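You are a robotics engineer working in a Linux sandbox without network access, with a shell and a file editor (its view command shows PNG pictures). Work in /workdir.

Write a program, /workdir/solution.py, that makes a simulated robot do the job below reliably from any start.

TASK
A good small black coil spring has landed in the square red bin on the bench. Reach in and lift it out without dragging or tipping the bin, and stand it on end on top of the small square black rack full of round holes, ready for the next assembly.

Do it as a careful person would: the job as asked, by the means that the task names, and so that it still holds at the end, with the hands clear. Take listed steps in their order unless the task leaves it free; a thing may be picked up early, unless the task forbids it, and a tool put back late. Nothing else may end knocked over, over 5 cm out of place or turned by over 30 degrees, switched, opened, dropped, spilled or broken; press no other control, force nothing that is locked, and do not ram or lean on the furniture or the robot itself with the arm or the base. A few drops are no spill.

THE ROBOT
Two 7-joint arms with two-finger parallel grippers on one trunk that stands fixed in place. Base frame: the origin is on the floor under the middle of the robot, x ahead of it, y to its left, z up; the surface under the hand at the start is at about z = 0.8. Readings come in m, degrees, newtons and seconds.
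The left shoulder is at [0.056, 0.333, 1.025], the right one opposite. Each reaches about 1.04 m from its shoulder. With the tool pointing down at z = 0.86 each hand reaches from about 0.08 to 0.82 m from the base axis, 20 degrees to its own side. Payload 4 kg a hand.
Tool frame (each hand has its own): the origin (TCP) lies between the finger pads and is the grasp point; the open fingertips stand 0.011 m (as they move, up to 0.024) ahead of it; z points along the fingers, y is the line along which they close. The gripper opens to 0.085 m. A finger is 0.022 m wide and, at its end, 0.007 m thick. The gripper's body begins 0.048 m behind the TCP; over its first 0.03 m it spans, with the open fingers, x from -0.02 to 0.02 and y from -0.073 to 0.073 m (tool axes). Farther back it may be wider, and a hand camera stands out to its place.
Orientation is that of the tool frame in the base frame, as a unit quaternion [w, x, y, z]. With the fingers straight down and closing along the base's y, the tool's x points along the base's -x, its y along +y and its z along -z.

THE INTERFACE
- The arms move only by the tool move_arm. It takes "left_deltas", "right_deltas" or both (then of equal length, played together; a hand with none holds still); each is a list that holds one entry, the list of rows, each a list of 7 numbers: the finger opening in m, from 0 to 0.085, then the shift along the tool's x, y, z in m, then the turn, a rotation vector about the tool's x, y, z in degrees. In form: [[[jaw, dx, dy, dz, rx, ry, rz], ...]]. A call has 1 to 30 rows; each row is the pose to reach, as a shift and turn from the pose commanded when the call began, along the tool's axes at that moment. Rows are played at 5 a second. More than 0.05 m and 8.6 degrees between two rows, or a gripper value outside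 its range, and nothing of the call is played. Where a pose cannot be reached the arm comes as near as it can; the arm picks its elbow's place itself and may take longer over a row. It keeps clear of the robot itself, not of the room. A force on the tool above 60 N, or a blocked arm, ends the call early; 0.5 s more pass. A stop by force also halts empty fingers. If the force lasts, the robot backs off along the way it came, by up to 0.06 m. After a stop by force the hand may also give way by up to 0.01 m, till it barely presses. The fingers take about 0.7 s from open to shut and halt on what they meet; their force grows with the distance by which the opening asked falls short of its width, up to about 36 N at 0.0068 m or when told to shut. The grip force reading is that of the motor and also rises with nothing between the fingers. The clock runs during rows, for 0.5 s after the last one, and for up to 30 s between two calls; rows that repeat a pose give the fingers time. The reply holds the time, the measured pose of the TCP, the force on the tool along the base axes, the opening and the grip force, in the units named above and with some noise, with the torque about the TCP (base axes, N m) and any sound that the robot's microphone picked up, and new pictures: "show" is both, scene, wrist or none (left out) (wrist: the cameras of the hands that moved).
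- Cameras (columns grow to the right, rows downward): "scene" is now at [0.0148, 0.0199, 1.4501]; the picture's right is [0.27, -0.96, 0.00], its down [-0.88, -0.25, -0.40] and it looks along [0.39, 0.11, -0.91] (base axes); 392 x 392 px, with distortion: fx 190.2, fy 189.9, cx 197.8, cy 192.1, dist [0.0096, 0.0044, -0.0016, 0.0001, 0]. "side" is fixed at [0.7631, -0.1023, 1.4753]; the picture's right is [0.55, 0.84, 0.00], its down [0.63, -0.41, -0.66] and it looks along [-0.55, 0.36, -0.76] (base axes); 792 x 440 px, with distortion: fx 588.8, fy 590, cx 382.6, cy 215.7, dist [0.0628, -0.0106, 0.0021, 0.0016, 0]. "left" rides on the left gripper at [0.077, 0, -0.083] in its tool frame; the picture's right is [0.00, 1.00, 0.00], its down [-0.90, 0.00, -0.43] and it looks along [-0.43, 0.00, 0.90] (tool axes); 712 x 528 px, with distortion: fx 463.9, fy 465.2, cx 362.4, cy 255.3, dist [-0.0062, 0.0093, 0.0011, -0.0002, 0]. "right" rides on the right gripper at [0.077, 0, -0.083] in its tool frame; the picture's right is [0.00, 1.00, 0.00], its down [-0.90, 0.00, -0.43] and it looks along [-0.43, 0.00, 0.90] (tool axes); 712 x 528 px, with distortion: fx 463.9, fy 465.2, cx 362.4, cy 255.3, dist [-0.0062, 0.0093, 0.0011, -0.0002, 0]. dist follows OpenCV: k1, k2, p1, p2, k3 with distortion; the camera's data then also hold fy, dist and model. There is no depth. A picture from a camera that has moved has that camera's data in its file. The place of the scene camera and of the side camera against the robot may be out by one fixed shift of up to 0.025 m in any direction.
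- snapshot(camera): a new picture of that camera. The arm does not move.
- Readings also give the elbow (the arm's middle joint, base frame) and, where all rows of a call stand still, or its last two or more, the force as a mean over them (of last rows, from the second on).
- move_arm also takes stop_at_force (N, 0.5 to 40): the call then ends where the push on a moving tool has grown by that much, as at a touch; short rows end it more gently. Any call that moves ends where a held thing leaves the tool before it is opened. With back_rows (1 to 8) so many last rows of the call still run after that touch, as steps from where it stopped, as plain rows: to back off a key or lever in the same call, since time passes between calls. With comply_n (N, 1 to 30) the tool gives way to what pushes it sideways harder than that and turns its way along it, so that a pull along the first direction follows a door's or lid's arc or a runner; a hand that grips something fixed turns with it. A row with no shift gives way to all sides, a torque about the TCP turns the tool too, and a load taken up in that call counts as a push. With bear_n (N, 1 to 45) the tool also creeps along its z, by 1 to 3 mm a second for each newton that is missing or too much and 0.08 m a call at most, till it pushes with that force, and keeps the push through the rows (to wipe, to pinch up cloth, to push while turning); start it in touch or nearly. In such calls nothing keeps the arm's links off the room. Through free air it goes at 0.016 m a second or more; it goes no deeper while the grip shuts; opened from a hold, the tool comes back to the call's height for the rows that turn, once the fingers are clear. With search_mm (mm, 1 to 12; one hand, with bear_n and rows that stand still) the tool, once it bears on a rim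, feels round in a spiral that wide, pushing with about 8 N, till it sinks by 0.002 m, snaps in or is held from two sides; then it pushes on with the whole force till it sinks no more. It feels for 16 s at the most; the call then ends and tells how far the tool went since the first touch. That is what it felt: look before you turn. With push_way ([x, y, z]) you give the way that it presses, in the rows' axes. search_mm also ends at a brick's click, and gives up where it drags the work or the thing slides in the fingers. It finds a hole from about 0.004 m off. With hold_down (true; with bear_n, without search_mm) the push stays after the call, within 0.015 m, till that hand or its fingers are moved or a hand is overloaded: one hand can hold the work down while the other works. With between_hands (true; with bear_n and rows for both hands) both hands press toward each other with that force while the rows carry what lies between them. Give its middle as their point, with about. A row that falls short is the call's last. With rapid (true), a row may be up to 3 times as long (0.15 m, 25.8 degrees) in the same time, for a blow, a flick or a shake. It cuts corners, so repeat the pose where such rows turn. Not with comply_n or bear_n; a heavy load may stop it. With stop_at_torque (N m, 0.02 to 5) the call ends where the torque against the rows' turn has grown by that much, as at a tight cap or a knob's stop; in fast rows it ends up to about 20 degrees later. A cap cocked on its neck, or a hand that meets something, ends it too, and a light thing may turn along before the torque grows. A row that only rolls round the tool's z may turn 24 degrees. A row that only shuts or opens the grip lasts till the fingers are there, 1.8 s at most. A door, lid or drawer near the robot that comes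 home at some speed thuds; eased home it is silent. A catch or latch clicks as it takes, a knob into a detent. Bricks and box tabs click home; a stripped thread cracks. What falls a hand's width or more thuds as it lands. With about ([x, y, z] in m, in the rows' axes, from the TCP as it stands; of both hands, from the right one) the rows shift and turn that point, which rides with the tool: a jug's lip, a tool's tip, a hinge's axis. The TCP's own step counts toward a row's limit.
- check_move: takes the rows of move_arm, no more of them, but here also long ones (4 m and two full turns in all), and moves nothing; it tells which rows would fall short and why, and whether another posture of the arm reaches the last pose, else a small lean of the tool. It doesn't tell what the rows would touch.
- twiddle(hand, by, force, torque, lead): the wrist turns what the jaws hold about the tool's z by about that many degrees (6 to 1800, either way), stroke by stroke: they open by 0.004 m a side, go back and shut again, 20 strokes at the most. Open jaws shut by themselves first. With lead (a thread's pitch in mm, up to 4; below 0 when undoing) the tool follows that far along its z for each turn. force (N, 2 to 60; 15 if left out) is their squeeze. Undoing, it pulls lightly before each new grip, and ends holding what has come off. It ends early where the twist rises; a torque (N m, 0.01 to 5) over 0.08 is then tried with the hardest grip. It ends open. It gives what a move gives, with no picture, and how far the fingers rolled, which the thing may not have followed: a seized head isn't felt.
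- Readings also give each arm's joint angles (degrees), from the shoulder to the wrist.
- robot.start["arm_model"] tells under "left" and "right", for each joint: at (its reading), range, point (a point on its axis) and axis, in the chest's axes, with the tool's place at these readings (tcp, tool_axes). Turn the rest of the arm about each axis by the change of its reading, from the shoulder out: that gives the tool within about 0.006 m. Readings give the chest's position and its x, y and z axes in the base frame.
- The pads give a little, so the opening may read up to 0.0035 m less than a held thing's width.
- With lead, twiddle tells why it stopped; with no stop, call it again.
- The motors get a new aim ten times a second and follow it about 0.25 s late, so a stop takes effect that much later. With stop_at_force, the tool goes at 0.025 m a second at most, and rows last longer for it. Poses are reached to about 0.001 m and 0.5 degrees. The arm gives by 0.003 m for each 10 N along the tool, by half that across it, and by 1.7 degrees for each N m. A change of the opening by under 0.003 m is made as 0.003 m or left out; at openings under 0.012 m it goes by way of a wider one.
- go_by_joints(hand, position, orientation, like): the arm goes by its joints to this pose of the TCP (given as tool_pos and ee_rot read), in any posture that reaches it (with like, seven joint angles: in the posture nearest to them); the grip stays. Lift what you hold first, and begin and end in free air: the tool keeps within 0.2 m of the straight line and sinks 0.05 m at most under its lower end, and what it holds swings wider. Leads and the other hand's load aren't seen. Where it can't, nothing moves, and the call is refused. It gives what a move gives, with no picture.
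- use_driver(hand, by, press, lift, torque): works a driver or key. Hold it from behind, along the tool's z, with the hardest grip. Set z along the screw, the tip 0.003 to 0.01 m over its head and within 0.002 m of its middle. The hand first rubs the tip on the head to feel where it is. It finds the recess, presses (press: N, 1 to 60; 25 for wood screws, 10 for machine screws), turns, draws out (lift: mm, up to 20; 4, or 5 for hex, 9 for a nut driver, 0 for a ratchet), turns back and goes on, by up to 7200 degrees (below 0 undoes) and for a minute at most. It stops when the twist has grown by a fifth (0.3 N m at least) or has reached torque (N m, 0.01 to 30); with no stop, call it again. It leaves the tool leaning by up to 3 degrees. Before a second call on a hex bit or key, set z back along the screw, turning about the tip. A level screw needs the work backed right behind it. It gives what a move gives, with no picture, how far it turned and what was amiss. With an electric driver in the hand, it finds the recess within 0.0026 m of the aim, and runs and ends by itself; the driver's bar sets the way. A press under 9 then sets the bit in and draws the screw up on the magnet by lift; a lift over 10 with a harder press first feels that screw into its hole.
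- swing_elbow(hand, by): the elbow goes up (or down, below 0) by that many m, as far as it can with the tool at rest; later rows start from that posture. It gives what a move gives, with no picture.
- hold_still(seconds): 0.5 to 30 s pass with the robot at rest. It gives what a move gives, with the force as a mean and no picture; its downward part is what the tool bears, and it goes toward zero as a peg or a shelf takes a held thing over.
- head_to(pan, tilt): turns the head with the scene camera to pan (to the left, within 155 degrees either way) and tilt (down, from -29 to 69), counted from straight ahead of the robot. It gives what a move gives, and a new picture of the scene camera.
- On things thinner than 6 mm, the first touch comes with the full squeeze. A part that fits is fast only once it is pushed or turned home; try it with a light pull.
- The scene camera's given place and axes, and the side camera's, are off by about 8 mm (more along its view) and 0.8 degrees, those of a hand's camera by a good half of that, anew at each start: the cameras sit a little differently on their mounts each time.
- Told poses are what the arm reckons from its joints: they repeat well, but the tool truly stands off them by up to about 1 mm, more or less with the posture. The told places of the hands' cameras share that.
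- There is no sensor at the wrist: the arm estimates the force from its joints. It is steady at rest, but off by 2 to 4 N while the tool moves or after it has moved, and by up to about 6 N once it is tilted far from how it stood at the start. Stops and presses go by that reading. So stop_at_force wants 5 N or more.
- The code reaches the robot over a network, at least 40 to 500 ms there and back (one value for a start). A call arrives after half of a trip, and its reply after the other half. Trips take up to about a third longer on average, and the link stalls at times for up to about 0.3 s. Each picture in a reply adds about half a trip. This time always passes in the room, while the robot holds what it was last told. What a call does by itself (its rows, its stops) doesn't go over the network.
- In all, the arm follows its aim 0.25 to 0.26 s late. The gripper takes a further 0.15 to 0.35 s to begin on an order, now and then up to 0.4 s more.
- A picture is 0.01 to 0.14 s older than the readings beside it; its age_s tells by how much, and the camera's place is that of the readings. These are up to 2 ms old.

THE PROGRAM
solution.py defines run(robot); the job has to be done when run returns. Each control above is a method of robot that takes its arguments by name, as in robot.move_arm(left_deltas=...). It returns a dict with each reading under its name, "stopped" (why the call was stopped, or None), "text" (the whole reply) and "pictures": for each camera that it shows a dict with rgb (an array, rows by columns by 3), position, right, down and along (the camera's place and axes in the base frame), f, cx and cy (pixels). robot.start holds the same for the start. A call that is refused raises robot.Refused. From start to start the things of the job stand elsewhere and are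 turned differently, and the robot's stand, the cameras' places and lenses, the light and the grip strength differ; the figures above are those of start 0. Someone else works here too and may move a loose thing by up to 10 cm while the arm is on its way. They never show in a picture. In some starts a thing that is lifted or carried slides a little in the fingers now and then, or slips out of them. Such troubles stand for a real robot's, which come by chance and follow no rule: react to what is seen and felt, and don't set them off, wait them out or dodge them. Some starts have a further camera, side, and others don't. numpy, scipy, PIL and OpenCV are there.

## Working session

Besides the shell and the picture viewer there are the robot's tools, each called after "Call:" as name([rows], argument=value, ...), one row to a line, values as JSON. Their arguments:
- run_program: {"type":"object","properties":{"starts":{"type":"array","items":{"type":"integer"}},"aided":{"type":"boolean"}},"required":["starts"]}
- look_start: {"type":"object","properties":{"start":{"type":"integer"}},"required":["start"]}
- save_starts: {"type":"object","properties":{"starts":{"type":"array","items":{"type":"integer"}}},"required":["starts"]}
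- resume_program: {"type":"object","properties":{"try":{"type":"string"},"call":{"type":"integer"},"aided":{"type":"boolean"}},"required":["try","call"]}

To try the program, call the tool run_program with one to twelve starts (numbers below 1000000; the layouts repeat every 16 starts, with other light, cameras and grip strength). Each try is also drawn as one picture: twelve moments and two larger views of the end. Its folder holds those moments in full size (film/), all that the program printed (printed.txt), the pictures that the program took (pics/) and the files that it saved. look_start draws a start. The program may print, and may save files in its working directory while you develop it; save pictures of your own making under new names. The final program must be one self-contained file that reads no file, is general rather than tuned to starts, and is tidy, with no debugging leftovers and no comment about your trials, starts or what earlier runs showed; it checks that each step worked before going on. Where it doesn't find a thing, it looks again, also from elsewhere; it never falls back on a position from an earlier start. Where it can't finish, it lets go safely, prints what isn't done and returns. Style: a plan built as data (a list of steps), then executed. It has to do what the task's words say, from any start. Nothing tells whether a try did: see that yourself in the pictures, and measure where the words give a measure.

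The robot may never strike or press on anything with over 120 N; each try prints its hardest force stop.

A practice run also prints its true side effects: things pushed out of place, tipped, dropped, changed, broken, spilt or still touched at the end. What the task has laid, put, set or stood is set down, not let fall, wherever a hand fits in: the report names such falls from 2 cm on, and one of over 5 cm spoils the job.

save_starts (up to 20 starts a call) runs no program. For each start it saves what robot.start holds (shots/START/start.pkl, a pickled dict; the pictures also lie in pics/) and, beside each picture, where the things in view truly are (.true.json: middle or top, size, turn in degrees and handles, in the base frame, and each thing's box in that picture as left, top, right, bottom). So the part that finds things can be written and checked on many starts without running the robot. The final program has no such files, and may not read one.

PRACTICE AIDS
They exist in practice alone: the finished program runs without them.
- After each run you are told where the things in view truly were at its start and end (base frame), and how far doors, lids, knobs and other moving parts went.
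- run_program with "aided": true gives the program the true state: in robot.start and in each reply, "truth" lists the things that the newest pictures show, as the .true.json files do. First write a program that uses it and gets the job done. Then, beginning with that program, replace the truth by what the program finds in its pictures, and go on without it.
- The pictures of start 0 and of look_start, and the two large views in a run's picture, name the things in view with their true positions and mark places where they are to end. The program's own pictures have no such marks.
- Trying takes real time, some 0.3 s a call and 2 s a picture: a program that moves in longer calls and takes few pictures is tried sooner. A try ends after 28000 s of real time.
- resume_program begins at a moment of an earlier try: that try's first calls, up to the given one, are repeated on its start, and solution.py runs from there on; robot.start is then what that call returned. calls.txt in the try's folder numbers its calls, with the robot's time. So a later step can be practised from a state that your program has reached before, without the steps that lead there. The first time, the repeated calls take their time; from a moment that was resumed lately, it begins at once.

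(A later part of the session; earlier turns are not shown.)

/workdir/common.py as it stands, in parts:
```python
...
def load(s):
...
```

Call:
run_program(starts=[0,1,3,4,5,6,7,9,10,11,13,14], aided=true)

```text
start 0: the program ran to its end; ended at 54 s after 22 calls; force stops 0; side effects: none; picture: runs/005_start0/film.png
truly, at the start (base frame, m): coil spring middle [0.38, 0.013, 0.808], turned -90.0 degrees; black pin rack middle [0.489, 0.194, 0.807], turned 88.0 degrees; reject bin middle [0.38, 0.013, 0.825], turned -90.0 degrees; housing cap middle [0.52, 0.438, 0.825], turned -90.0 degrees; cylinder housing middle [0.535, 0.368, 0.814], turned -90.0 degrees; cylinder housing middle [0.535, 0.288, 0.814], turned -90.0 degrees; housing tray middle [0.535, 0.328, 0.814], turned -90.0 degrees; assembled cylinder middle [0.52, 0.438, 0.811], turned -90.0 degrees; housing cap middle [0.525, 0.513, 0.825], turned -90.0 degrees; assembled cylinder middle [0.525, 0.513, 0.811], turned -90.0 degrees; index card middle [0.515, 0.073, 0.801], turned -90.0 degrees; workpiece pallet middle [0.532, -0.21, 0.823], turned -90.0 degrees; roller bearing middle [0.665, 0.368, 0.813], turned -90.0 degrees; roller bearing middle [0.665, 0.288, 0.813], turned -90.0 degrees; bearing tray middle [0.665, 0.328, 0.814], turned -90.0 degrees; cylinder housing middle [0.525, 0.588, 0.812], turned -90.0 degrees
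truly, at the end (base frame, m): coil spring middle [0.49, 0.194, 0.819], turned -90.0 degrees; black pin rack middle [0.489, 0.194, 0.807], turned 88.0 degrees; reject bin middle [0.38, 0.013, 0.825], turned -90.0 degrees; cylinder housing middle [0.535, 0.288, 0.814], turned -90.0 degrees; index card middle [0.515, 0.073, 0.801], turned -90.0 degrees; housing tray middle [0.535, 0.328, 0.814], turned -90.0 degrees; cylinder housing middle [0.535, 0.368, 0.814], turned -90.0 degrees; roller bearing middle [0.665, 0.288, 0.813], turned -90.0 degrees; bearing tray middle [0.665, 0.328, 0.814], turned -90.0 degrees; housing cap middle [0.52, 0.438, 0.825], turned -90.0 degrees; assembled cylinder middle [0.52, 0.438, 0.811], turned -90.0 degrees; roller bearing middle [0.665, 0.368, 0.813], turned -90.0 degrees; housing cap middle [0.525, 0.513, 0.825], turned -90.0 degrees; assembled cylinder middle [0.525, 0.513, 0.811], turned -90.0 degrees; clear spring tube middle [0.777, 0.009, 0.94], turned -90.0 degrees; passed tray middle [0.66, 0.513, 0.814], turned -90.0 degrees
truly, parts that move: magazine pusher slides from 0 (shut) to 52 (open) mm: -0 at the start, -0 to -0 on the way, -0 at the end

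start 1: the program ran to its end; ended at 55 s after 22 calls; force stops 0; side effects: none; picture: runs/005_start1/film.png
truly, at the start (base frame, m): coil spring middle [0.307, 0.0, 0.808], turned -90.0 degrees; black pin rack middle [0.529, 0.046, 0.807], turned -170.0 degrees; reject bin middle [0.307, 0.0, 0.825], turned -90.0 degrees; workpiece pallet middle [0.532, -0.26, 0.823], turned -90.0 degrees; cylinder housing middle [0.462, 0.275, 0.814], turned -90.0 degrees; roller bearing middle [0.592, 0.275, 0.813], turned -90.0 degrees; housing tray middle [0.462, 0.315, 0.814], turned -90.0 degrees; cylinder housing middle [0.698, -0.194, 0.825], turned -90.0 degrees; bearing tray middle [0.592, 0.315, 0.814], turned -90.0 degrees; cylinder housing middle [0.462, 0.355, 0.814], turned -90.0 degrees; index card middle [0.442, 0.06, 0.801], turned -90.0 degrees; roller bearing middle [0.592, 0.355, 0.813], turned -90.0 degrees; clear spring tube middle [0.777, -0.041, 0.94], turned -90.0 degrees; magazine pusher middle [0.747, -0.197, 0.825], slid to -0.0 (shut 0.0, open 0.052); housing cap middle [0.447, 0.425, 0.825], turned -90.0 degrees; assembled cylinder middle [0.447, 0.425, 0.811], turned -90.0 degrees
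truly, at the end (base frame, m): coil spring middle [0.53, 0.046, 0.819], turned -90.0 degrees; black pin rack middle [0.529, 0.046, 0.807], turned -170.0 degrees; reject bin middle [0.307, 0.0, 0.825], turned -90.0 degrees; index card middle [0.442, 0.06, 0.801], turned -90.0 degrees; roller bearing middle [0.592, 0.275, 0.813], turned -90.0 degrees; cylinder housing middle [0.462, 0.275, 0.814], turned -90.0 degrees; clear spring tube middle [0.777, -0.041, 0.94], turned -90.0 degrees; bearing tray middle [0.592, 0.315, 0.814], turned -90.0 degrees; housing tray middle [0.462, 0.315, 0.814], turned -90.0 degrees; cylinder housing middle [0.698, -0.194, 0.825], turned -90.0 degrees; workpiece pallet middle [0.532, -0.26, 0.823], turned -90.0 degrees; roller bearing middle [0.592, 0.355, 0.813], turned -90.0 degrees; cylinder housing middle [0.462, 0.355, 0.814], turned -90.0 degrees; magazine pusher middle [0.747, -0.197, 0.825], slid to -0.0 (shut 0.0, open 0.052); short air hose middle [0.873, 0.192, 0.852]; housing cap middle [0.447, 0.425, 0.825], turned -90.0 degrees
truly, parts that move: magazine pusher slides from 0 (shut) to 52 (open) mm: -0 at the start, -0 to -0 on the way, -0 at the end; left cupboard door turns from 0 (shut) to 110 (open) degrees: 0 at the start, 0 to 0 on the way, 0 at the end; right cupboard door turns from 0 (shut) to 110 (open) degrees: 0 at the start, 0 to 0 on the way, 0 at the end

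start 3: the program ran to its end; ended at 55 s after 22 calls; force stops 0; side effects: none; picture: runs/005_start3/film.png
truly, at the start (base frame, m): coil spring middle [0.365, -0.05, 0.808], turned -90.0 degrees; black pin rack middle [0.692, 0.016, 0.807], turned -17.0 degrees; reject bin middle [0.365, -0.05, 0.825], turned -90.0 degrees; workpiece pallet middle [0.582, -0.31, 0.823], turned -90.0 degrees; index card middle [0.5, 0.01, 0.801], turned -90.0 degrees; cylinder housing middle [0.748, -0.244, 0.825], turned -90.0 degrees; cylinder housing middle [0.52, 0.225, 0.814], turned -90.0 degrees; housing tray middle [0.52, 0.265, 0.814], turned -90.0 degrees; clear spring tube middle [0.827, -0.091, 0.94], turned -90.0 degrees; cylinder housing middle [0.52, 0.305, 0.814], turned -90.0 degrees; housing cap middle [0.505, 0.375, 0.825], turned -90.0 degrees; magazine pusher middle [0.797, -0.247, 0.825], slid to -0.0 (shut 0.0, open 0.052); assembled cylinder middle [0.505, 0.375, 0.811], turned -90.0 degrees; roller bearing middle [0.65, 0.225, 0.813], turned -90.0 degrees; housing cap middle [0.51, 0.45, 0.825], turned -90.0 degrees; bearing tray middle [0.65, 0.265, 0.814], turned -90.0 degrees
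truly, at the end (base frame, m): coil spring middle [0.692, 0.017, 0.819], turned -90.0 degrees; black pin rack middle [0.692, 0.016, 0.807], turned -17.0 degrees; reject bin middle [0.365, -0.05, 0.825], turned -90.0 degrees; clear spring tube middle [0.827, -0.091, 0.94], turned -90.0 degrees; index card middle [0.5, 0.01, 0.801], turned -90.0 degrees; roller bearing middle [0.65, 0.225, 0.813], turned -90.0 degrees; bearing tray middle [0.65, 0.265, 0.814], turned -90.0 degrees; short air hose middle [0.923, 0.142, 0.852]; cylinder housing middle [0.52, 0.225, 0.814], turned -90.0 degrees; cylinder housing middle [0.748, -0.244, 0.825], turned -90.0 degrees; magazine pusher middle [0.797, -0.247, 0.825], slid to -0.0 (shut 0.0, open 0.052); roller bearing middle [0.65, 0.305, 0.813], turned -90.0 degrees; housing tray middle [0.52, 0.265, 0.814], turned -90.0 degrees; long air hose middle [0.966, 0.151, 0.852]; thin air hose middle [0.97, 0.137, 0.842]; cylinder housing middle [0.52, 0.305, 0.814], turned -90.0 degrees
truly, parts that move: magazine pusher slides from 0 (shut) to 52 (open) mm: -0 at the start, -0 to -0 on the way, -0 at the end; left cupboard door turns from 0 (shut) to 110 (open) degrees: 0 at the start, 0 to 0 on the way, 0 at the end; right cupboard door turns from 0 (shut) to 110 (open) degrees: 0 at the start, 0 to 0 on the way, 0 at the end

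start 4: the program ran to its end; ended at 53 s after 22 calls; force stops 0; side effects: none; picture: runs/005_start4/film.png
truly, at the start (base frame, m): coil spring middle [0.313, -0.05, 0.808], turned -90.0 degrees; black pin rack middle [0.556, 0.066, 0.807], turned -108.0 degrees; reject bin middle [0.313, -0.05, 0.825], turned -90.0 degrees; cylinder housing middle [0.468, 0.225, 0.814], turned -90.0 degrees; housing tray middle [0.468, 0.265, 0.814], turned -90.0 degrees; cylinder housing middle [0.468, 0.305, 0.814], turned -90.0 degrees; roller bearing middle [0.598, 0.225, 0.813], turned -90.0 degrees; bearing tray middle [0.598, 0.265, 0.814], turned -90.0 degrees; workpiece pallet middle [0.532, -0.31, 0.823], turned -90.0 degrees; roller bearing middle [0.598, 0.305, 0.813], turned -90.0 degrees; housing cap middle [0.453, 0.375, 0.825], turned -90.0 degrees; assembled cylinder middle [0.453, 0.375, 0.811], turned -90.0 degrees; clear spring tube middle [0.777, -0.091, 0.94], turned -90.0 degrees; cylinder housing middle [0.698, -0.244, 0.825], turned -90.0 degrees; index card middle [0.448, 0.01, 0.801], turned -90.0 degrees; housing cap middle [0.458, 0.45, 0.825], turned -90.0 degrees
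truly, at the end (base frame, m): coil spring middle [0.556, 0.065, 0.819], turned -90.0 degrees; black pin rack middle [0.556, 0.066, 0.807], turned -108.0 degrees; reject bin middle [0.313, -0.05, 0.825], turned -90.0 degrees; index card middle [0.448, 0.01, 0.801], turned -90.0 degrees; roller bearing middle [0.598, 0.225, 0.813], turned -90.0 degrees; cylinder housing middle [0.468, 0.225, 0.814], turned -90.0 degrees; bearing tray middle [0.598, 0.265, 0.814], turned -90.0 degrees; housing tray middle [0.468, 0.265, 0.814], turned -90.0 degrees; roller bearing middle [0.598, 0.305, 0.813], turned -90.0 degrees; cylinder housing middle [0.468, 0.305, 0.814], turned -90.0 degrees; clear spring tube middle [0.777, -0.091, 0.94], turned -90.0 degrees; housing cap middle [0.453, 0.375, 0.825], turned -90.0 degrees; assembled cylinder middle [0.453, 0.375, 0.811], turned -90.0 degrees; cylinder housing middle [0.698, -0.244, 0.825], turned -90.0 degrees; workpiece pallet middle [0.532, -0.31, 0.823], turned -90.0 degrees; magazine pusher middle [0.747, -0.247, 0.825], slid to -0.0 (shut 0.0, open 0.052)
truly, parts that move: left cupboard door turns from 0 (shut) to 110 (open) degrees: 0 at the start, 0 to 0 on the way, 0 at the end; right cupboard door turns from 0 (shut) to 110 (open) degrees: 0 at the start, 0 to 0 on the way, 0 at the end; magazine pusher slides from 0 (shut) to 52 (open) mm: -0 at the start, -0 to -0 on the way, -0 at the end

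start 5: the program ran to its end; ended at 68 s after 23 calls; force stops 0; side effects: none; picture: runs/005_start5/film.png
truly, at the start (base frame, m): coil spring middle [0.271, -0.05, 0.808], turned -90.0 degrees; black pin rack middle [0.399, -0.129, 0.807], turned -1.0 degrees; reject bin middle [0.271, -0.05, 0.825], turned -90.0 degrees; workpiece pallet middle [0.532, -0.31, 0.823], turned -90.0 degrees; index card middle [0.406, 0.01, 0.801], turned -90.0 degrees; clear spring tube middle [0.777, -0.091, 0.94], turned -90.0 degrees; roller bearing middle [0.556, 0.225, 0.813], turned -90.0 degrees; cylinder housing middle [0.426, 0.225, 0.814], turned -90.0 degrees; cylinder housing middle [0.698, -0.244, 0.825], turned -90.0 degrees; bearing tray middle [0.556, 0.265, 0.814], turned -90.0 degrees; housing tray middle [0.426, 0.265, 0.814], turned -90.0 degrees; magazine pusher middle [0.747, -0.247, 0.825], slid to -0.0 (shut 0.0, open 0.052); roller bearing middle [0.556, 0.305, 0.813], turned -90.0 degrees; cylinder housing middle [0.426, 0.305, 0.814], turned -90.0 degrees; short air hose middle [0.873, 0.142, 0.852]; housing cap middle [0.411, 0.375, 0.825], turned -90.0 degrees
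truly, at the end (base frame, m): coil spring middle [0.399, -0.13, 0.819], turned -63.0 degrees; black pin rack middle [0.399, -0.129, 0.807], turned -1.0 degrees; reject bin middle [0.271, -0.05, 0.825], turned -90.0 degrees; index card middle [0.406, 0.01, 0.801], turned -90.0 degrees; workpiece pallet middle [0.532, -0.31, 0.823], turned -90.0 degrees; housing cap middle [0.411, 0.375, 0.825], turned -90.0 degrees; housing cap middle [0.416, 0.45, 0.825], turned -90.0 degrees; assembled cylinder middle [0.411, 0.375, 0.811], turned -90.0 degrees; cylinder housing middle [0.426, 0.305, 0.814], turned -90.0 degrees; assembled cylinder middle [0.416, 0.45, 0.811], turned -90.0 degrees; housing tray middle [0.426, 0.265, 0.814], turned -90.0 degrees; cylinder housing middle [0.426, 0.225, 0.814], turned -90.0 degrees; cylinder housing middle [0.416, 0.525, 0.812], turned -90.0 degrees; magazine pusher middle [0.747, -0.247, 0.825], slid to -0.0 (shut 0.0, open 0.052); roller bearing middle [0.556, 0.305, 0.813], turned -90.0 degrees; clear spring tube middle [0.777, -0.091, 0.94], turned -90.0 degrees
truly, parts that move: magazine pusher slides from 0 (shut) to 52 (open) mm: -0 at the start, -0 to -0 on the way, -0 at the end

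start 6: the program ran to its end; ended at 31 s after 13 calls; force stops 0; side effects: reject bin is still touched; picture: runs/005_start6/film.png
truly, at the start (base frame, m): coil spring middle [0.39, 0.05, 0.808], turned -90.0 degrees; black pin rack middle [0.508, -0.056, 0.807], turned -74.0 degrees; reject bin middle [0.39, 0.05, 0.825], turned -90.0 degrees; index card middle [0.525, 0.11, 0.801], turned -90.0 degrees; cylinder housing middle [0.545, 0.325, 0.814], turned -90.0 degrees; housing tray middle [0.545, 0.365, 0.814], turned -90.0 degrees; cylinder housing middle [0.545, 0.405, 0.814], turned -90.0 degrees; roller bearing middle [0.675, 0.325, 0.813], turned -90.0 degrees; bearing tray middle [0.675, 0.365, 0.814], turned -90.0 degrees; workpiece pallet middle [0.582, -0.21, 0.823], turned -90.0 degrees; housing cap middle [0.53, 0.475, 0.825], turned -90.0 degrees; roller bearing middle [0.675, 0.405, 0.813], turned -90.0 degrees; assembled cylinder middle [0.53, 0.475, 0.811], turned -90.0 degrees; clear spring tube middle [0.827, 0.009, 0.94], turned -90.0 degrees; housing cap middle [0.535, 0.55, 0.825], turned -90.0 degrees; assembled cylinder middle [0.535, 0.55, 0.811], turned -90.0 degrees
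truly, at the end (base frame, m): coil spring middle [0.356, 0.025, 0.808], turned -90.0 degrees; black pin rack middle [0.508, -0.056, 0.807], turned -74.0 degrees; reject bin middle [0.389, 0.046, 0.825], turned -89.0 degrees; index card middle [0.525, 0.11, 0.801], turned -90.0 degrees; workpiece pallet middle [0.582, -0.21, 0.823], turned -90.0 degrees; cylinder housing middle [0.545, 0.325, 0.814], turned -90.0 degrees; housing cap middle [0.53, 0.475, 0.825], turned -90.0 degrees; cylinder housing middle [0.545, 0.405, 0.814], turned -90.0 degrees; housing tray middle [0.545, 0.365, 0.814], turned -90.0 degrees; assembled cylinder middle [0.53, 0.475, 0.811], turned -90.0 degrees; housing cap middle [0.535, 0.55, 0.825], turned -90.0 degrees; assembled cylinder middle [0.535, 0.55, 0.811], turned -90.0 degrees; roller bearing middle [0.675, 0.325, 0.813], turned -90.0 degrees; right cupboard door middle [0.278, -0.112, 0.425], turned to 0.0 degrees (shut 0.0, open 110.0); left cupboard door middle [0.278, 0.182, 0.425], turned to 0.0 degrees (shut 0.0, open 110.0); roller bearing middle [0.675, 0.405, 0.813], turned -90.0 degrees
truly, parts that move: right cupboard door turns from 0 (shut) to 110 (open) degrees: 0 at the start, 0 to 0 on the way, 0 at the end; left cupboard door turns from 0 (shut) to 110 (open) degrees: 0 at the start, 0 to 0 on the way, 0 at the end

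start 7: the program ran to its end; ended at 71 s after 23 calls; force stops 0; side effects: none; picture: runs/005_start7/film.png
truly, at the start (base frame, m): coil spring middle [0.349, 0.05, 0.808], turned -90.0 degrees; black pin rack middle [0.418, 0.208, 0.807], turned 177.0 degrees; reject bin middle [0.349, 0.05, 0.825], turned -90.0 degrees; cylinder housing middle [0.504, 0.405, 0.814], turned -90.0 degrees; housing tray middle [0.504, 0.365, 0.814], turned -90.0 degrees; housing cap middle [0.489, 0.475, 0.825], turned -90.0 degrees; cylinder housing middle [0.504, 0.325, 0.814], turned -90.0 degrees; assembled cylinder middle [0.489, 0.475, 0.811], turned -90.0 degrees; roller bearing middle [0.634, 0.405, 0.813], turned -90.0 degrees; bearing tray middle [0.634, 0.365, 0.814], turned -90.0 degrees; roller bearing middle [0.634, 0.325, 0.813], turned -90.0 degrees; housing cap middle [0.494, 0.55, 0.825], turned -90.0 degrees; assembled cylinder middle [0.494, 0.55, 0.811], turned -90.0 degrees; index card middle [0.484, 0.11, 0.801], turned -90.0 degrees; passed tray middle [0.629, 0.55, 0.814], turned -90.0 degrees; cylinder housing middle [0.494, 0.625, 0.812], turned -90.0 degrees
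truly, at the end (base frame, m): coil spring middle [0.418, 0.209, 0.819], turned -90.0 degrees; black pin rack middle [0.418, 0.208, 0.807], turned 177.0 degrees; reject bin middle [0.349, 0.05, 0.825], turned -90.0 degrees; index card middle [0.484, 0.11, 0.801], turned -90.0 degrees; cylinder housing middle [0.504, 0.325, 0.814], turned -90.0 degrees; housing tray middle [0.504, 0.365, 0.814], turned -90.0 degrees; cylinder housing middle [0.504, 0.405, 0.814], turned -90.0 degrees; bearing tray middle [0.634, 0.365, 0.814], turned -90.0 degrees; housing cap middle [0.489, 0.475, 0.825], turned -90.0 degrees; assembled cylinder middle [0.489, 0.475, 0.811], turned -90.0 degrees; roller bearing middle [0.634, 0.405, 0.813], turned -90.0 degrees; housing cap middle [0.494, 0.55, 0.825], turned -90.0 degrees; assembled cylinder middle [0.494, 0.55, 0.811], turned -90.0 degrees; workpiece pallet middle [0.532, -0.21, 0.823], turned -90.0 degrees; passed tray middle [0.629, 0.55, 0.814], turned -90.0 degrees; clear spring tube middle [0.777, 0.009, 0.94], turned -90.0 degrees
truly, parts that move: magazine pusher slides from 0 (shut) to 52 (open) mm: -0 at the start, -0 to -0 on the way, -0 at the end; left cupboard door turns from 0 (shut) to 110 (open) degrees: 0 at the start, 0 to 0 on the way, 0 at the end

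start 9: the program ran to its end; ended at 68 s after 23 calls; force stops 0; side effects: none; picture: runs/005_start9/film.png
truly, at the start (base frame, m): coil spring middle [0.313, 0.0, 0.808], turned -90.0 degrees; black pin rack middle [0.437, 0.185, 0.807], turned 3.0 degrees; reject bin middle [0.313, 0.0, 0.825], turned -90.0 degrees; housing cap middle [0.458, 0.5, 0.825], turned -90.0 degrees; housing cap middle [0.453, 0.425, 0.825], turned -90.0 degrees; passed tray middle [0.593, 0.5, 0.814], turned -90.0 degrees; assembled cylinder middle [0.458, 0.5, 0.811], turned -90.0 degrees; assembled cylinder middle [0.453, 0.425, 0.811], turned -90.0 degrees; roller bearing middle [0.598, 0.355, 0.813], turned -90.0 degrees; cylinder housing middle [0.468, 0.355, 0.814], turned -90.0 degrees; cylinder housing middle [0.458, 0.575, 0.812], turned -90.0 degrees; bearing tray middle [0.598, 0.315, 0.814], turned -90.0 degrees; housing tray middle [0.468, 0.315, 0.814], turned -90.0 degrees; roller bearing middle [0.598, 0.275, 0.813], turned -90.0 degrees; cylinder housing middle [0.468, 0.275, 0.814], turned -90.0 degrees; tare button middle [0.563, 0.688, 0.829], slid to -0.0 (shut 0.0, open 0.003)
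truly, at the end (base frame, m): coil spring middle [0.437, 0.185, 0.819], turned -90.0 degrees; black pin rack middle [0.437, 0.185, 0.807], turned 3.0 degrees; reject bin middle [0.313, 0.0, 0.825], turned -90.0 degrees; cylinder housing middle [0.468, 0.275, 0.814], turned -90.0 degrees; index card middle [0.448, 0.06, 0.801], turned -90.0 degrees; housing tray middle [0.468, 0.315, 0.814], turned -90.0 degrees; cylinder housing middle [0.468, 0.355, 0.814], turned -90.0 degrees; roller bearing middle [0.598, 0.275, 0.813], turned -90.0 degrees; bearing tray middle [0.598, 0.315, 0.814], turned -90.0 degrees; roller bearing middle [0.598, 0.355, 0.813], turned -90.0 degrees; housing cap middle [0.453, 0.425, 0.825], turned -90.0 degrees; housing cap middle [0.458, 0.5, 0.825], turned -90.0 degrees; passed tray middle [0.593, 0.5, 0.814], turned -90.0 degrees; workpiece pallet middle [0.532, -0.26, 0.823], turned -90.0 degrees; cylinder housing middle [0.458, 0.575, 0.812], turned -90.0 degrees; clear spring tube middle [0.777, -0.041, 0.94], turned -90.0 degrees
truly, parts that move: tare button slides from 0 (shut) to 3 (open) mm: -0 at the start, -0 to -0 on the way, -0 at the end; jog right button slides from 0 (shut) to 3 (open) mm: -0 at the start, -0 to -0 on the way, -0 at the end; arm home button slides from 0 (shut) to 3 (open) mm: -0 at the start, -0 to -0 on the way, -0 at the end; left cupboard door turns from 0 (shut) to 110 (open) degrees: 0 at the start, 0 to 0 on the way, 0 at the end; right cupboard door turns from 0 (shut) to 110 (open) degrees: 0 at the start, 0 to 0 on the way, 0 at the end

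start 10: the program ran to its end; ended at 30 s after 13 calls; force stops 0; side effects: none; picture: runs/005_start10/film.png
truly, at the start (base frame, m): coil spring middle [0.264, -0.05, 0.808], turned -90.0 degrees; black pin rack middle [0.486, 0.068, 0.807], turned 114.0 degrees; reject bin middle [0.264, -0.05, 0.825], turned -90.0 degrees; cylinder housing middle [0.419, 0.225, 0.814], turned -90.0 degrees; index card middle [0.399, 0.01, 0.801], turned -90.0 degrees; housing tray middle [0.419, 0.265, 0.814], turned -90.0 degrees; cylinder housing middle [0.419, 0.305, 0.814], turned -90.0 degrees; workpiece pallet middle [0.532, -0.31, 0.823], turned -90.0 degrees; housing cap middle [0.404, 0.375, 0.825], turned -90.0 degrees; roller bearing middle [0.549, 0.225, 0.813], turned -90.0 degrees; assembled cylinder middle [0.404, 0.375, 0.811], turned -90.0 degrees; bearing tray middle [0.549, 0.265, 0.814], turned -90.0 degrees; roller bearing middle [0.549, 0.305, 0.813], turned -90.0 degrees; housing cap middle [0.409, 0.45, 0.825], turned -90.0 degrees; clear spring tube middle [0.777, -0.091, 0.94], turned -90.0 degrees; cylinder housing middle [0.698, -0.244, 0.825], turned -90.0 degrees
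truly, at the end (base frame, m): coil spring middle [0.246, -0.026, 0.808], turned -96.0 degrees; black pin rack middle [0.486, 0.068, 0.807], turned 114.0 degrees; reject bin middle [0.264, -0.05, 0.825], turned -90.0 degrees; index card middle [0.399, 0.01, 0.801], turned -90.0 degrees; cylinder housing middle [0.419, 0.225, 0.814], turned -90.0 degrees; housing tray middle [0.419, 0.265, 0.814], turned -90.0 degrees; workpiece pallet middle [0.532, -0.31, 0.823], turned -90.0 degrees; cylinder housing middle [0.419, 0.305, 0.814], turned -90.0 degrees; roller bearing middle [0.549, 0.225, 0.813], turned -90.0 degrees; bearing tray middle [0.549, 0.265, 0.814], turned -90.0 degrees; left cupboard door middle [0.228, 0.082, 0.425], turned to 0.0 degrees (shut 0.0, open 110.0); right cupboard door middle [0.228, -0.212, 0.425], turned to 0.0 degrees (shut 0.0, open 110.0); housing cap middle [0.404, 0.375, 0.825], turned -90.0 degrees; assembled cylinder middle [0.404, 0.375, 0.811], turned -90.0 degrees
truly, parts that move: left cupboard door turns from 0 (shut) to 110 (open) degrees: 0 at the start, 0 to 0 on the way, 0 at the end; right cupboard door turns from 0 (shut) to 110 (open) degrees: 0 at the start, 0 to 0 on the way, 0 at the end

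start 11: the program ran to its end; ended at 50 s after 22 calls; force stops 0; side effects: none; picture: runs/005_start11/film.png
truly, at the start (base frame, m): coil spring middle [0.336, 0.05, 0.808], turned -90.0 degrees; black pin rack middle [0.502, -0.051, 0.807], turned -3.0 degrees; reject bin middle [0.336, 0.05, 0.825], turned -90.0 degrees; workpiece pallet middle [0.532, -0.21, 0.823], turned -90.0 degrees; cylinder housing middle [0.491, 0.325, 0.814], turned -90.0 degrees; index card middle [0.471, 0.11, 0.801], turned -90.0 degrees; housing tray middle [0.491, 0.365, 0.814], turned -90.0 degrees; roller bearing middle [0.621, 0.325, 0.813], turned -90.0 degrees; cylinder housing middle [0.491, 0.405, 0.814], turned -90.0 degrees; bearing tray middle [0.621, 0.365, 0.814], turned -90.0 degrees; roller bearing middle [0.621, 0.405, 0.813], turned -90.0 degrees; cylinder housing middle [0.698, -0.144, 0.825], turned -90.0 degrees; housing cap middle [0.476, 0.475, 0.825], turned -90.0 degrees; assembled cylinder middle [0.476, 0.475, 0.811], turned -90.0 degrees; magazine pusher middle [0.747, -0.147, 0.825], slid to -0.0 (shut 0.0, open 0.052); clear spring tube middle [0.777, 0.009, 0.94], turned -90.0 degrees
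truly, at the end (base frame, m): coil spring middle [0.502, -0.051, 0.819], turned -90.0 degrees; black pin rack middle [0.502, -0.051, 0.807], turned -3.0 degrees; reject bin middle [0.336, 0.05, 0.825], turned -90.0 degrees; workpiece pallet middle [0.532, -0.21, 0.823], turned -90.0 degrees; index card middle [0.471, 0.11, 0.801], turned -90.0 degrees; cylinder housing middle [0.698, -0.144, 0.825], turned -90.0 degrees; magazine pusher middle [0.747, -0.147, 0.825], slid to -0.0 (shut 0.0, open 0.052); clear spring tube middle [0.777, 0.009, 0.94], turned -90.0 degrees; housing cap middle [0.476, 0.475, 0.825], turned -90.0 degrees; cylinder housing middle [0.491, 0.325, 0.814], turned -90.0 degrees; cylinder housing middle [0.491, 0.405, 0.814], turned -90.0 degrees; housing tray middle [0.491, 0.365, 0.814], turned -90.0 degrees; assembled cylinder middle [0.476, 0.475, 0.811], turned -90.0 degrees; housing cap middle [0.481, 0.55, 0.825], turned -90.0 degrees; assembled cylinder middle [0.481, 0.55, 0.811], turned -90.0 degrees; roller bearing middle [0.621, 0.325, 0.813], turned -90.0 degrees
truly, parts that move: magazine pusher slides from 0 (shut) to 52 (open) mm: -0 at the start, -0 to -0 on the way, -0 at the end

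start 13: the program ran to its end; ended at 60 s after 22 calls; force stops 0; side effects: none; picture: runs/005_start13/film.png
truly, at the start (base frame, m): coil spring middle [0.352, 0.0, 0.808], turned -90.0 degrees; black pin rack middle [0.645, 0.099, 0.807], turned 36.0 degrees; reject bin middle [0.352, 0.0, 0.825], turned -90.0 degrees; workpiece pallet middle [0.532, -0.26, 0.823], turned -90.0 degrees; index card middle [0.487, 0.06, 0.801], turned -90.0 degrees; cylinder housing middle [0.507, 0.275, 0.814], turned -90.0 degrees; cylinder housing middle [0.698, -0.194, 0.825], turned -90.0 degrees; housing tray middle [0.507, 0.315, 0.814], turned -90.0 degrees; clear spring tube middle [0.777, -0.041, 0.94], turned -90.0 degrees; cylinder housing middle [0.507, 0.355, 0.814], turned -90.0 degrees; housing cap middle [0.492, 0.425, 0.825], turned -90.0 degrees; magazine pusher middle [0.747, -0.197, 0.825], slid to -0.0 (shut 0.0, open 0.052); roller bearing middle [0.637, 0.275, 0.813], turned -90.0 degrees; assembled cylinder middle [0.492, 0.425, 0.811], turned -90.0 degrees; bearing tray middle [0.637, 0.315, 0.814], turned -90.0 degrees; roller bearing middle [0.637, 0.355, 0.813], turned -90.0 degrees
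truly, at the end (base frame, m): coil spring middle [0.646, 0.099, 0.819], turned -90.0 degrees; black pin rack middle [0.645, 0.099, 0.807], turned 36.0 degrees; reject bin middle [0.352, 0.0, 0.825], turned -90.0 degrees; index card middle [0.487, 0.06, 0.801], turned -90.0 degrees; roller bearing middle [0.637, 0.275, 0.813], turned -90.0 degrees; clear spring tube middle [0.777, -0.041, 0.94], turned -90.0 degrees; bearing tray middle [0.637, 0.315, 0.814], turned -90.0 degrees; cylinder housing middle [0.507, 0.275, 0.814], turned -90.0 degrees; short air hose middle [0.873, 0.192, 0.852]; roller bearing middle [0.637, 0.355, 0.813], turned -90.0 degrees; housing tray middle [0.507, 0.315, 0.814], turned -90.0 degrees; long air hose middle [0.916, 0.201, 0.852]; cylinder housing middle [0.507, 0.355, 0.814], turned -90.0 degrees; cylinder housing middle [0.698, -0.194, 0.825], turned -90.0 degrees; magazine pusher middle [0.747, -0.197, 0.825], slid to -0.0 (shut 0.0, open 0.052); duct cover middle [0.966, 0.188, 0.841], turned -90.0 degrees
truly, parts that move: magazine pusher slides from 0 (shut) to 52 (open) mm: -0 at the start, -0 to -0 on the way, -0 at the end; left cupboard door turns from 0 (shut) to 110 (open) degrees: 0 at the start, 0 to 0 on the way, 0 at the end

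start 14: the program ran to its end; ended at 45 s after 14 calls; force stops 0; side effects: none; picture: runs/005_start14/film.png
truly, at the start (base frame, m): coil spring middle [0.287, 0.05, 0.808], turned -90.0 degrees; black pin rack middle [0.558, 0.174, 0.807], turned 17.0 degrees; reject bin middle [0.287, 0.05, 0.825], turned -90.0 degrees; roller bearing middle [0.572, 0.405, 0.813], turned -90.0 degrees; cylinder housing middle [0.442, 0.405, 0.814], turned -90.0 degrees; housing cap middle [0.427, 0.475, 0.825], turned -90.0 degrees; bearing tray middle [0.572, 0.365, 0.814], turned -90.0 degrees; housing tray middle [0.442, 0.365, 0.814], turned -90.0 degrees; roller bearing middle [0.572, 0.325, 0.813], turned -90.0 degrees; assembled cylinder middle [0.427, 0.475, 0.811], turned -90.0 degrees; cylinder housing middle [0.442, 0.325, 0.814], turned -90.0 degrees; housing cap middle [0.432, 0.55, 0.825], turned -90.0 degrees; passed tray middle [0.567, 0.55, 0.814], turned -90.0 degrees; assembled cylinder middle [0.432, 0.55, 0.811], turned -90.0 degrees; cylinder housing middle [0.432, 0.625, 0.812], turned -90.0 degrees; index card middle [0.422, 0.11, 0.801], turned -90.0 degrees
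truly, at the end (base frame, m): coil spring middle [0.26, 0.036, 0.808], turned -95.0 degrees; black pin rack middle [0.558, 0.174, 0.807], turned 17.0 degrees; reject bin middle [0.287, 0.05, 0.825], turned -90.0 degrees; index card middle [0.422, 0.11, 0.801], turned -90.0 degrees; cylinder housing middle [0.442, 0.325, 0.814], turned -90.0 degrees; housing tray middle [0.442, 0.365, 0.814], turned -90.0 degrees; workpiece pallet middle [0.532, -0.21, 0.823], turned -90.0 degrees; cylinder housing middle [0.442, 0.405, 0.814], turned -90.0 degrees; roller bearing middle [0.572, 0.325, 0.813], turned -90.0 degrees; bearing tray middle [0.572, 0.365, 0.814], turned -90.0 degrees; left cupboard door middle [0.228, 0.182, 0.425], turned to 0.0 degrees (shut 0.0, open 110.0); right cupboard door middle [0.228, -0.112, 0.425], turned to 0.0 degrees (shut 0.0, open 110.0); housing cap middle [0.427, 0.475, 0.825], turned -90.0 degrees; assembled cylinder middle [0.427, 0.475, 0.811], turned -90.0 degrees
truly, parts that move: left cupboard door turns from 0 (shut) to 110 (open) degrees: 0 at the start, 0 to 0 on the way, 0 at the end; right cupboard door turns from 0 (shut) to 110 (open) degrees: 0 at the start, 0 to 0 on the way, 0 at the end
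```

```bash
cd /workdir; for s in 6 10 14; do echo == $s; tail -n 6 runs/005_start$s/trace.txt | cut -c1-170; done; grep -h "MOVED coil" runs/005_start*/trace.txt | awk -F'in tool' '{printf "%s", $2}'; python3 - <<'E'
import pickle,cv2,numpy as np
ims=[]
for s in (6,10,14):
    log=dict(pickle.load(open(f'runs/005_start{s}/log.pkl','rb')))
    ims.append(np.hstack([cv2.resize(list(log[t]['pictures'].values())[0]['rgb'],None,fx=.7,fy=.7,interpolation=cv2.INTER_AREA) for t in ('bin_hi','bin_turn','bin_low')]))
cv2.imwrite('v.png',np.vstack(ims)[...,::-1])
E
```

```text
== 6
   MOVED coil spring [0.356, 0.029, 0.808] -91.0 0 in tool [ -0.3 -39.8  82.6]
bin_low right t 27.0 err [-0.4 -0.4  0.8] ang 0.43 w 0.0339 gf 0.1 F [0.1, 0.3, -0.7] None [25.7, 36.2, -38.8, 95.7, 26.1, 57.2, 106.5]
pre right t 30.9 err [-0.2 -0.1  3.6] ang 0.58 w 0.0339 gf 0.1 F [-2.1, -0.3, 0.4] stopped in row 14 (right hand): the force on the tool changed by as much as was asked; 
   MOVED coil spring [0.355, 0.025, 0.808] -90.0 0 in tool [ 0.6 -3.7 26.1]
   MOVED reject bin [0.389, 0.046, 0.825] -89.0 0 in tool [-33.2  17.2   8.7]
   TEXT ['time_s: 30.9', "stopped in row 14 (right hand): the force on the tool changed by as much as was asked; the commanded pose now lies on the row's line, as far alo
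== 10
survey6 left t 17.9 err [-0.4 -0.2 -0.2] ang 0.13 w 0.0851 gf 0.1 F [2.7, 1.7, -0.1] None [-24.9, 7.5, -85.3, 103.3, 22.6, 68.0, 117.5]
bin_hi left t 20.4 err [-0.2 -0.3  0.4] ang 0.2 w 0.0341 gf 0.1 F [0.2, 1.5, 2.2] None [21.9, 32.4, -63.9, 90.5, 29.8, 75.8, 90.3]
bin_turn left t 23.3 err [ 0.6 -0.1  0.2] ang 0.28 w 0.0341 gf 0.1 F [0.8, -0.4, 1.3] None [33.8, 33.6, -41.6, 101.6, 26.5, 55.2, 33.8]
bin_low left t 26.2 err [ 0.  -0.2 -0.1] ang 0.34 w 0.0341 gf 0.1 F [2.7, 0.5, 1.3] None [25.4, 40.0, -57.7, 101.8, 38.8, 60.3, 82.3]
pre left t 29.7 err [0.2 0.6 0.2] ang 0.34 w 0.0341 gf 0.0 F [0.8, 1.8, 0.9] None [28.5, 44.7, -52.4, 105.8, 44.7, 52.5, 77.7]
   MOVED coil spring [0.246, -0.026, 0.808] -96.0 0 in tool [18.2 23.6 22.6]
== 14
survey6 left t 32.5 err [ 0.   0.4 -0.3] ang 0.13 w 0.0852 gf 0.1 F [0.6, -1.6, 0.1] None [-42.4, 33.8, -110.1, 105.6, 47.1, 81.9, 110.3]
bin_hi left t 35.2 err [ 0.3 -0.5  0.7] ang 0.16 w 0.0344 gf 0.0 F [-0.6, -0.8, 0.2] None [-3.9, 34.0, -85.3, 102.5, 35.0, 77.0, 90.8]
bin_turn left t 38.1 err [-0.1 -0.9  0.3] ang 0.11 w 0.0344 gf 0.0 F [0.1, -0.3, 1.4] None [10.2, 31.0, -57.1, 114.3, 32.8, 52.5, 35.4]
bin_low left t 41.1 err [-0.1  0.5  0.3] ang 0.49 w 0.0344 gf 0.0 F [-0.2, -2.0, 0.0] None [3.0, 40.5, -73.3, 114.6, 45.4, 60.6, 81.9]
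pre left t 44.6 err [-0.3  0.1  0.2] ang 0.36 w 0.0344 gf 0.0 F [-0.8, -0.8, 1.0] None [8.7, 45.4, -64.9, 118.5, 53.6, 53.4, 75.8]
   MOVED coil spring [0.26, 0.036, 0.808] -95.0 0 in tool [ 26.7 -14.3  22.6]
 [-0.1 -0.5 23.3] [-0.3 -0.3 23.3] [-0.8  0.2 23.1] [-0.6 -0.6 23. ] [-0.1  0.3 23. ] [-0.1  0.8 22. ] [ 0.  -0.2 22.7] [-0.  -0.  22.7] [ 0.2 -0.2 22.2] [-0.1  0.2 22.5] [18.2 23.6 22.6] [-0.6  0.5 22.2] [ 0.   0.7 22.5] [ 0.2  0.6 22.6] [ 0.   0.1 22. ] [-0.7  0.3 22.3] [-1.  -0.6 22.1] [-0.5  0.2 22.2] [-1.  -0.3 22.8] [-0.9  0.2 21.9] [-0.8  0.2 22.6] [ 26.7 -14.3  22.6] [-0.5  0.3 22.6] [ 0.1  0.  22.8] [ 0.2  0.3 22.7] [ 0.3 -0.2 23.2] [-0.1  0.5 22.3] [ 0.2 -0.4 23.3] [ 0.2 -0.4 23.6] [ 0.4  0.4 23.4] [ 0.5 -0.8 23.2] [ 0.7  0.1 23.2] [-0.3 -1.2 22.8] [ 0.7 -1.  22.4] [ 0.4 -1.3 22.6] [ 0.1 -0.9 22.2] [ 0.1 -0.7 22.5] [ -0.3 -39.8  82.6] [ 0.6 -3.7 26.1] [ 0.  1. 22.] [-0.6  1.  22.6] [ 0.   1.  21.8] [ 0.1  0.5 21.5] [ 0.4  1.  22. ] [ 0.6 -0.1 21.9] [ 0.4 -0.3 21.4] [-0.1 -0.  21.1] [-0.3 -0.7 21.3] [ 0.4  0.3 21.8]
```

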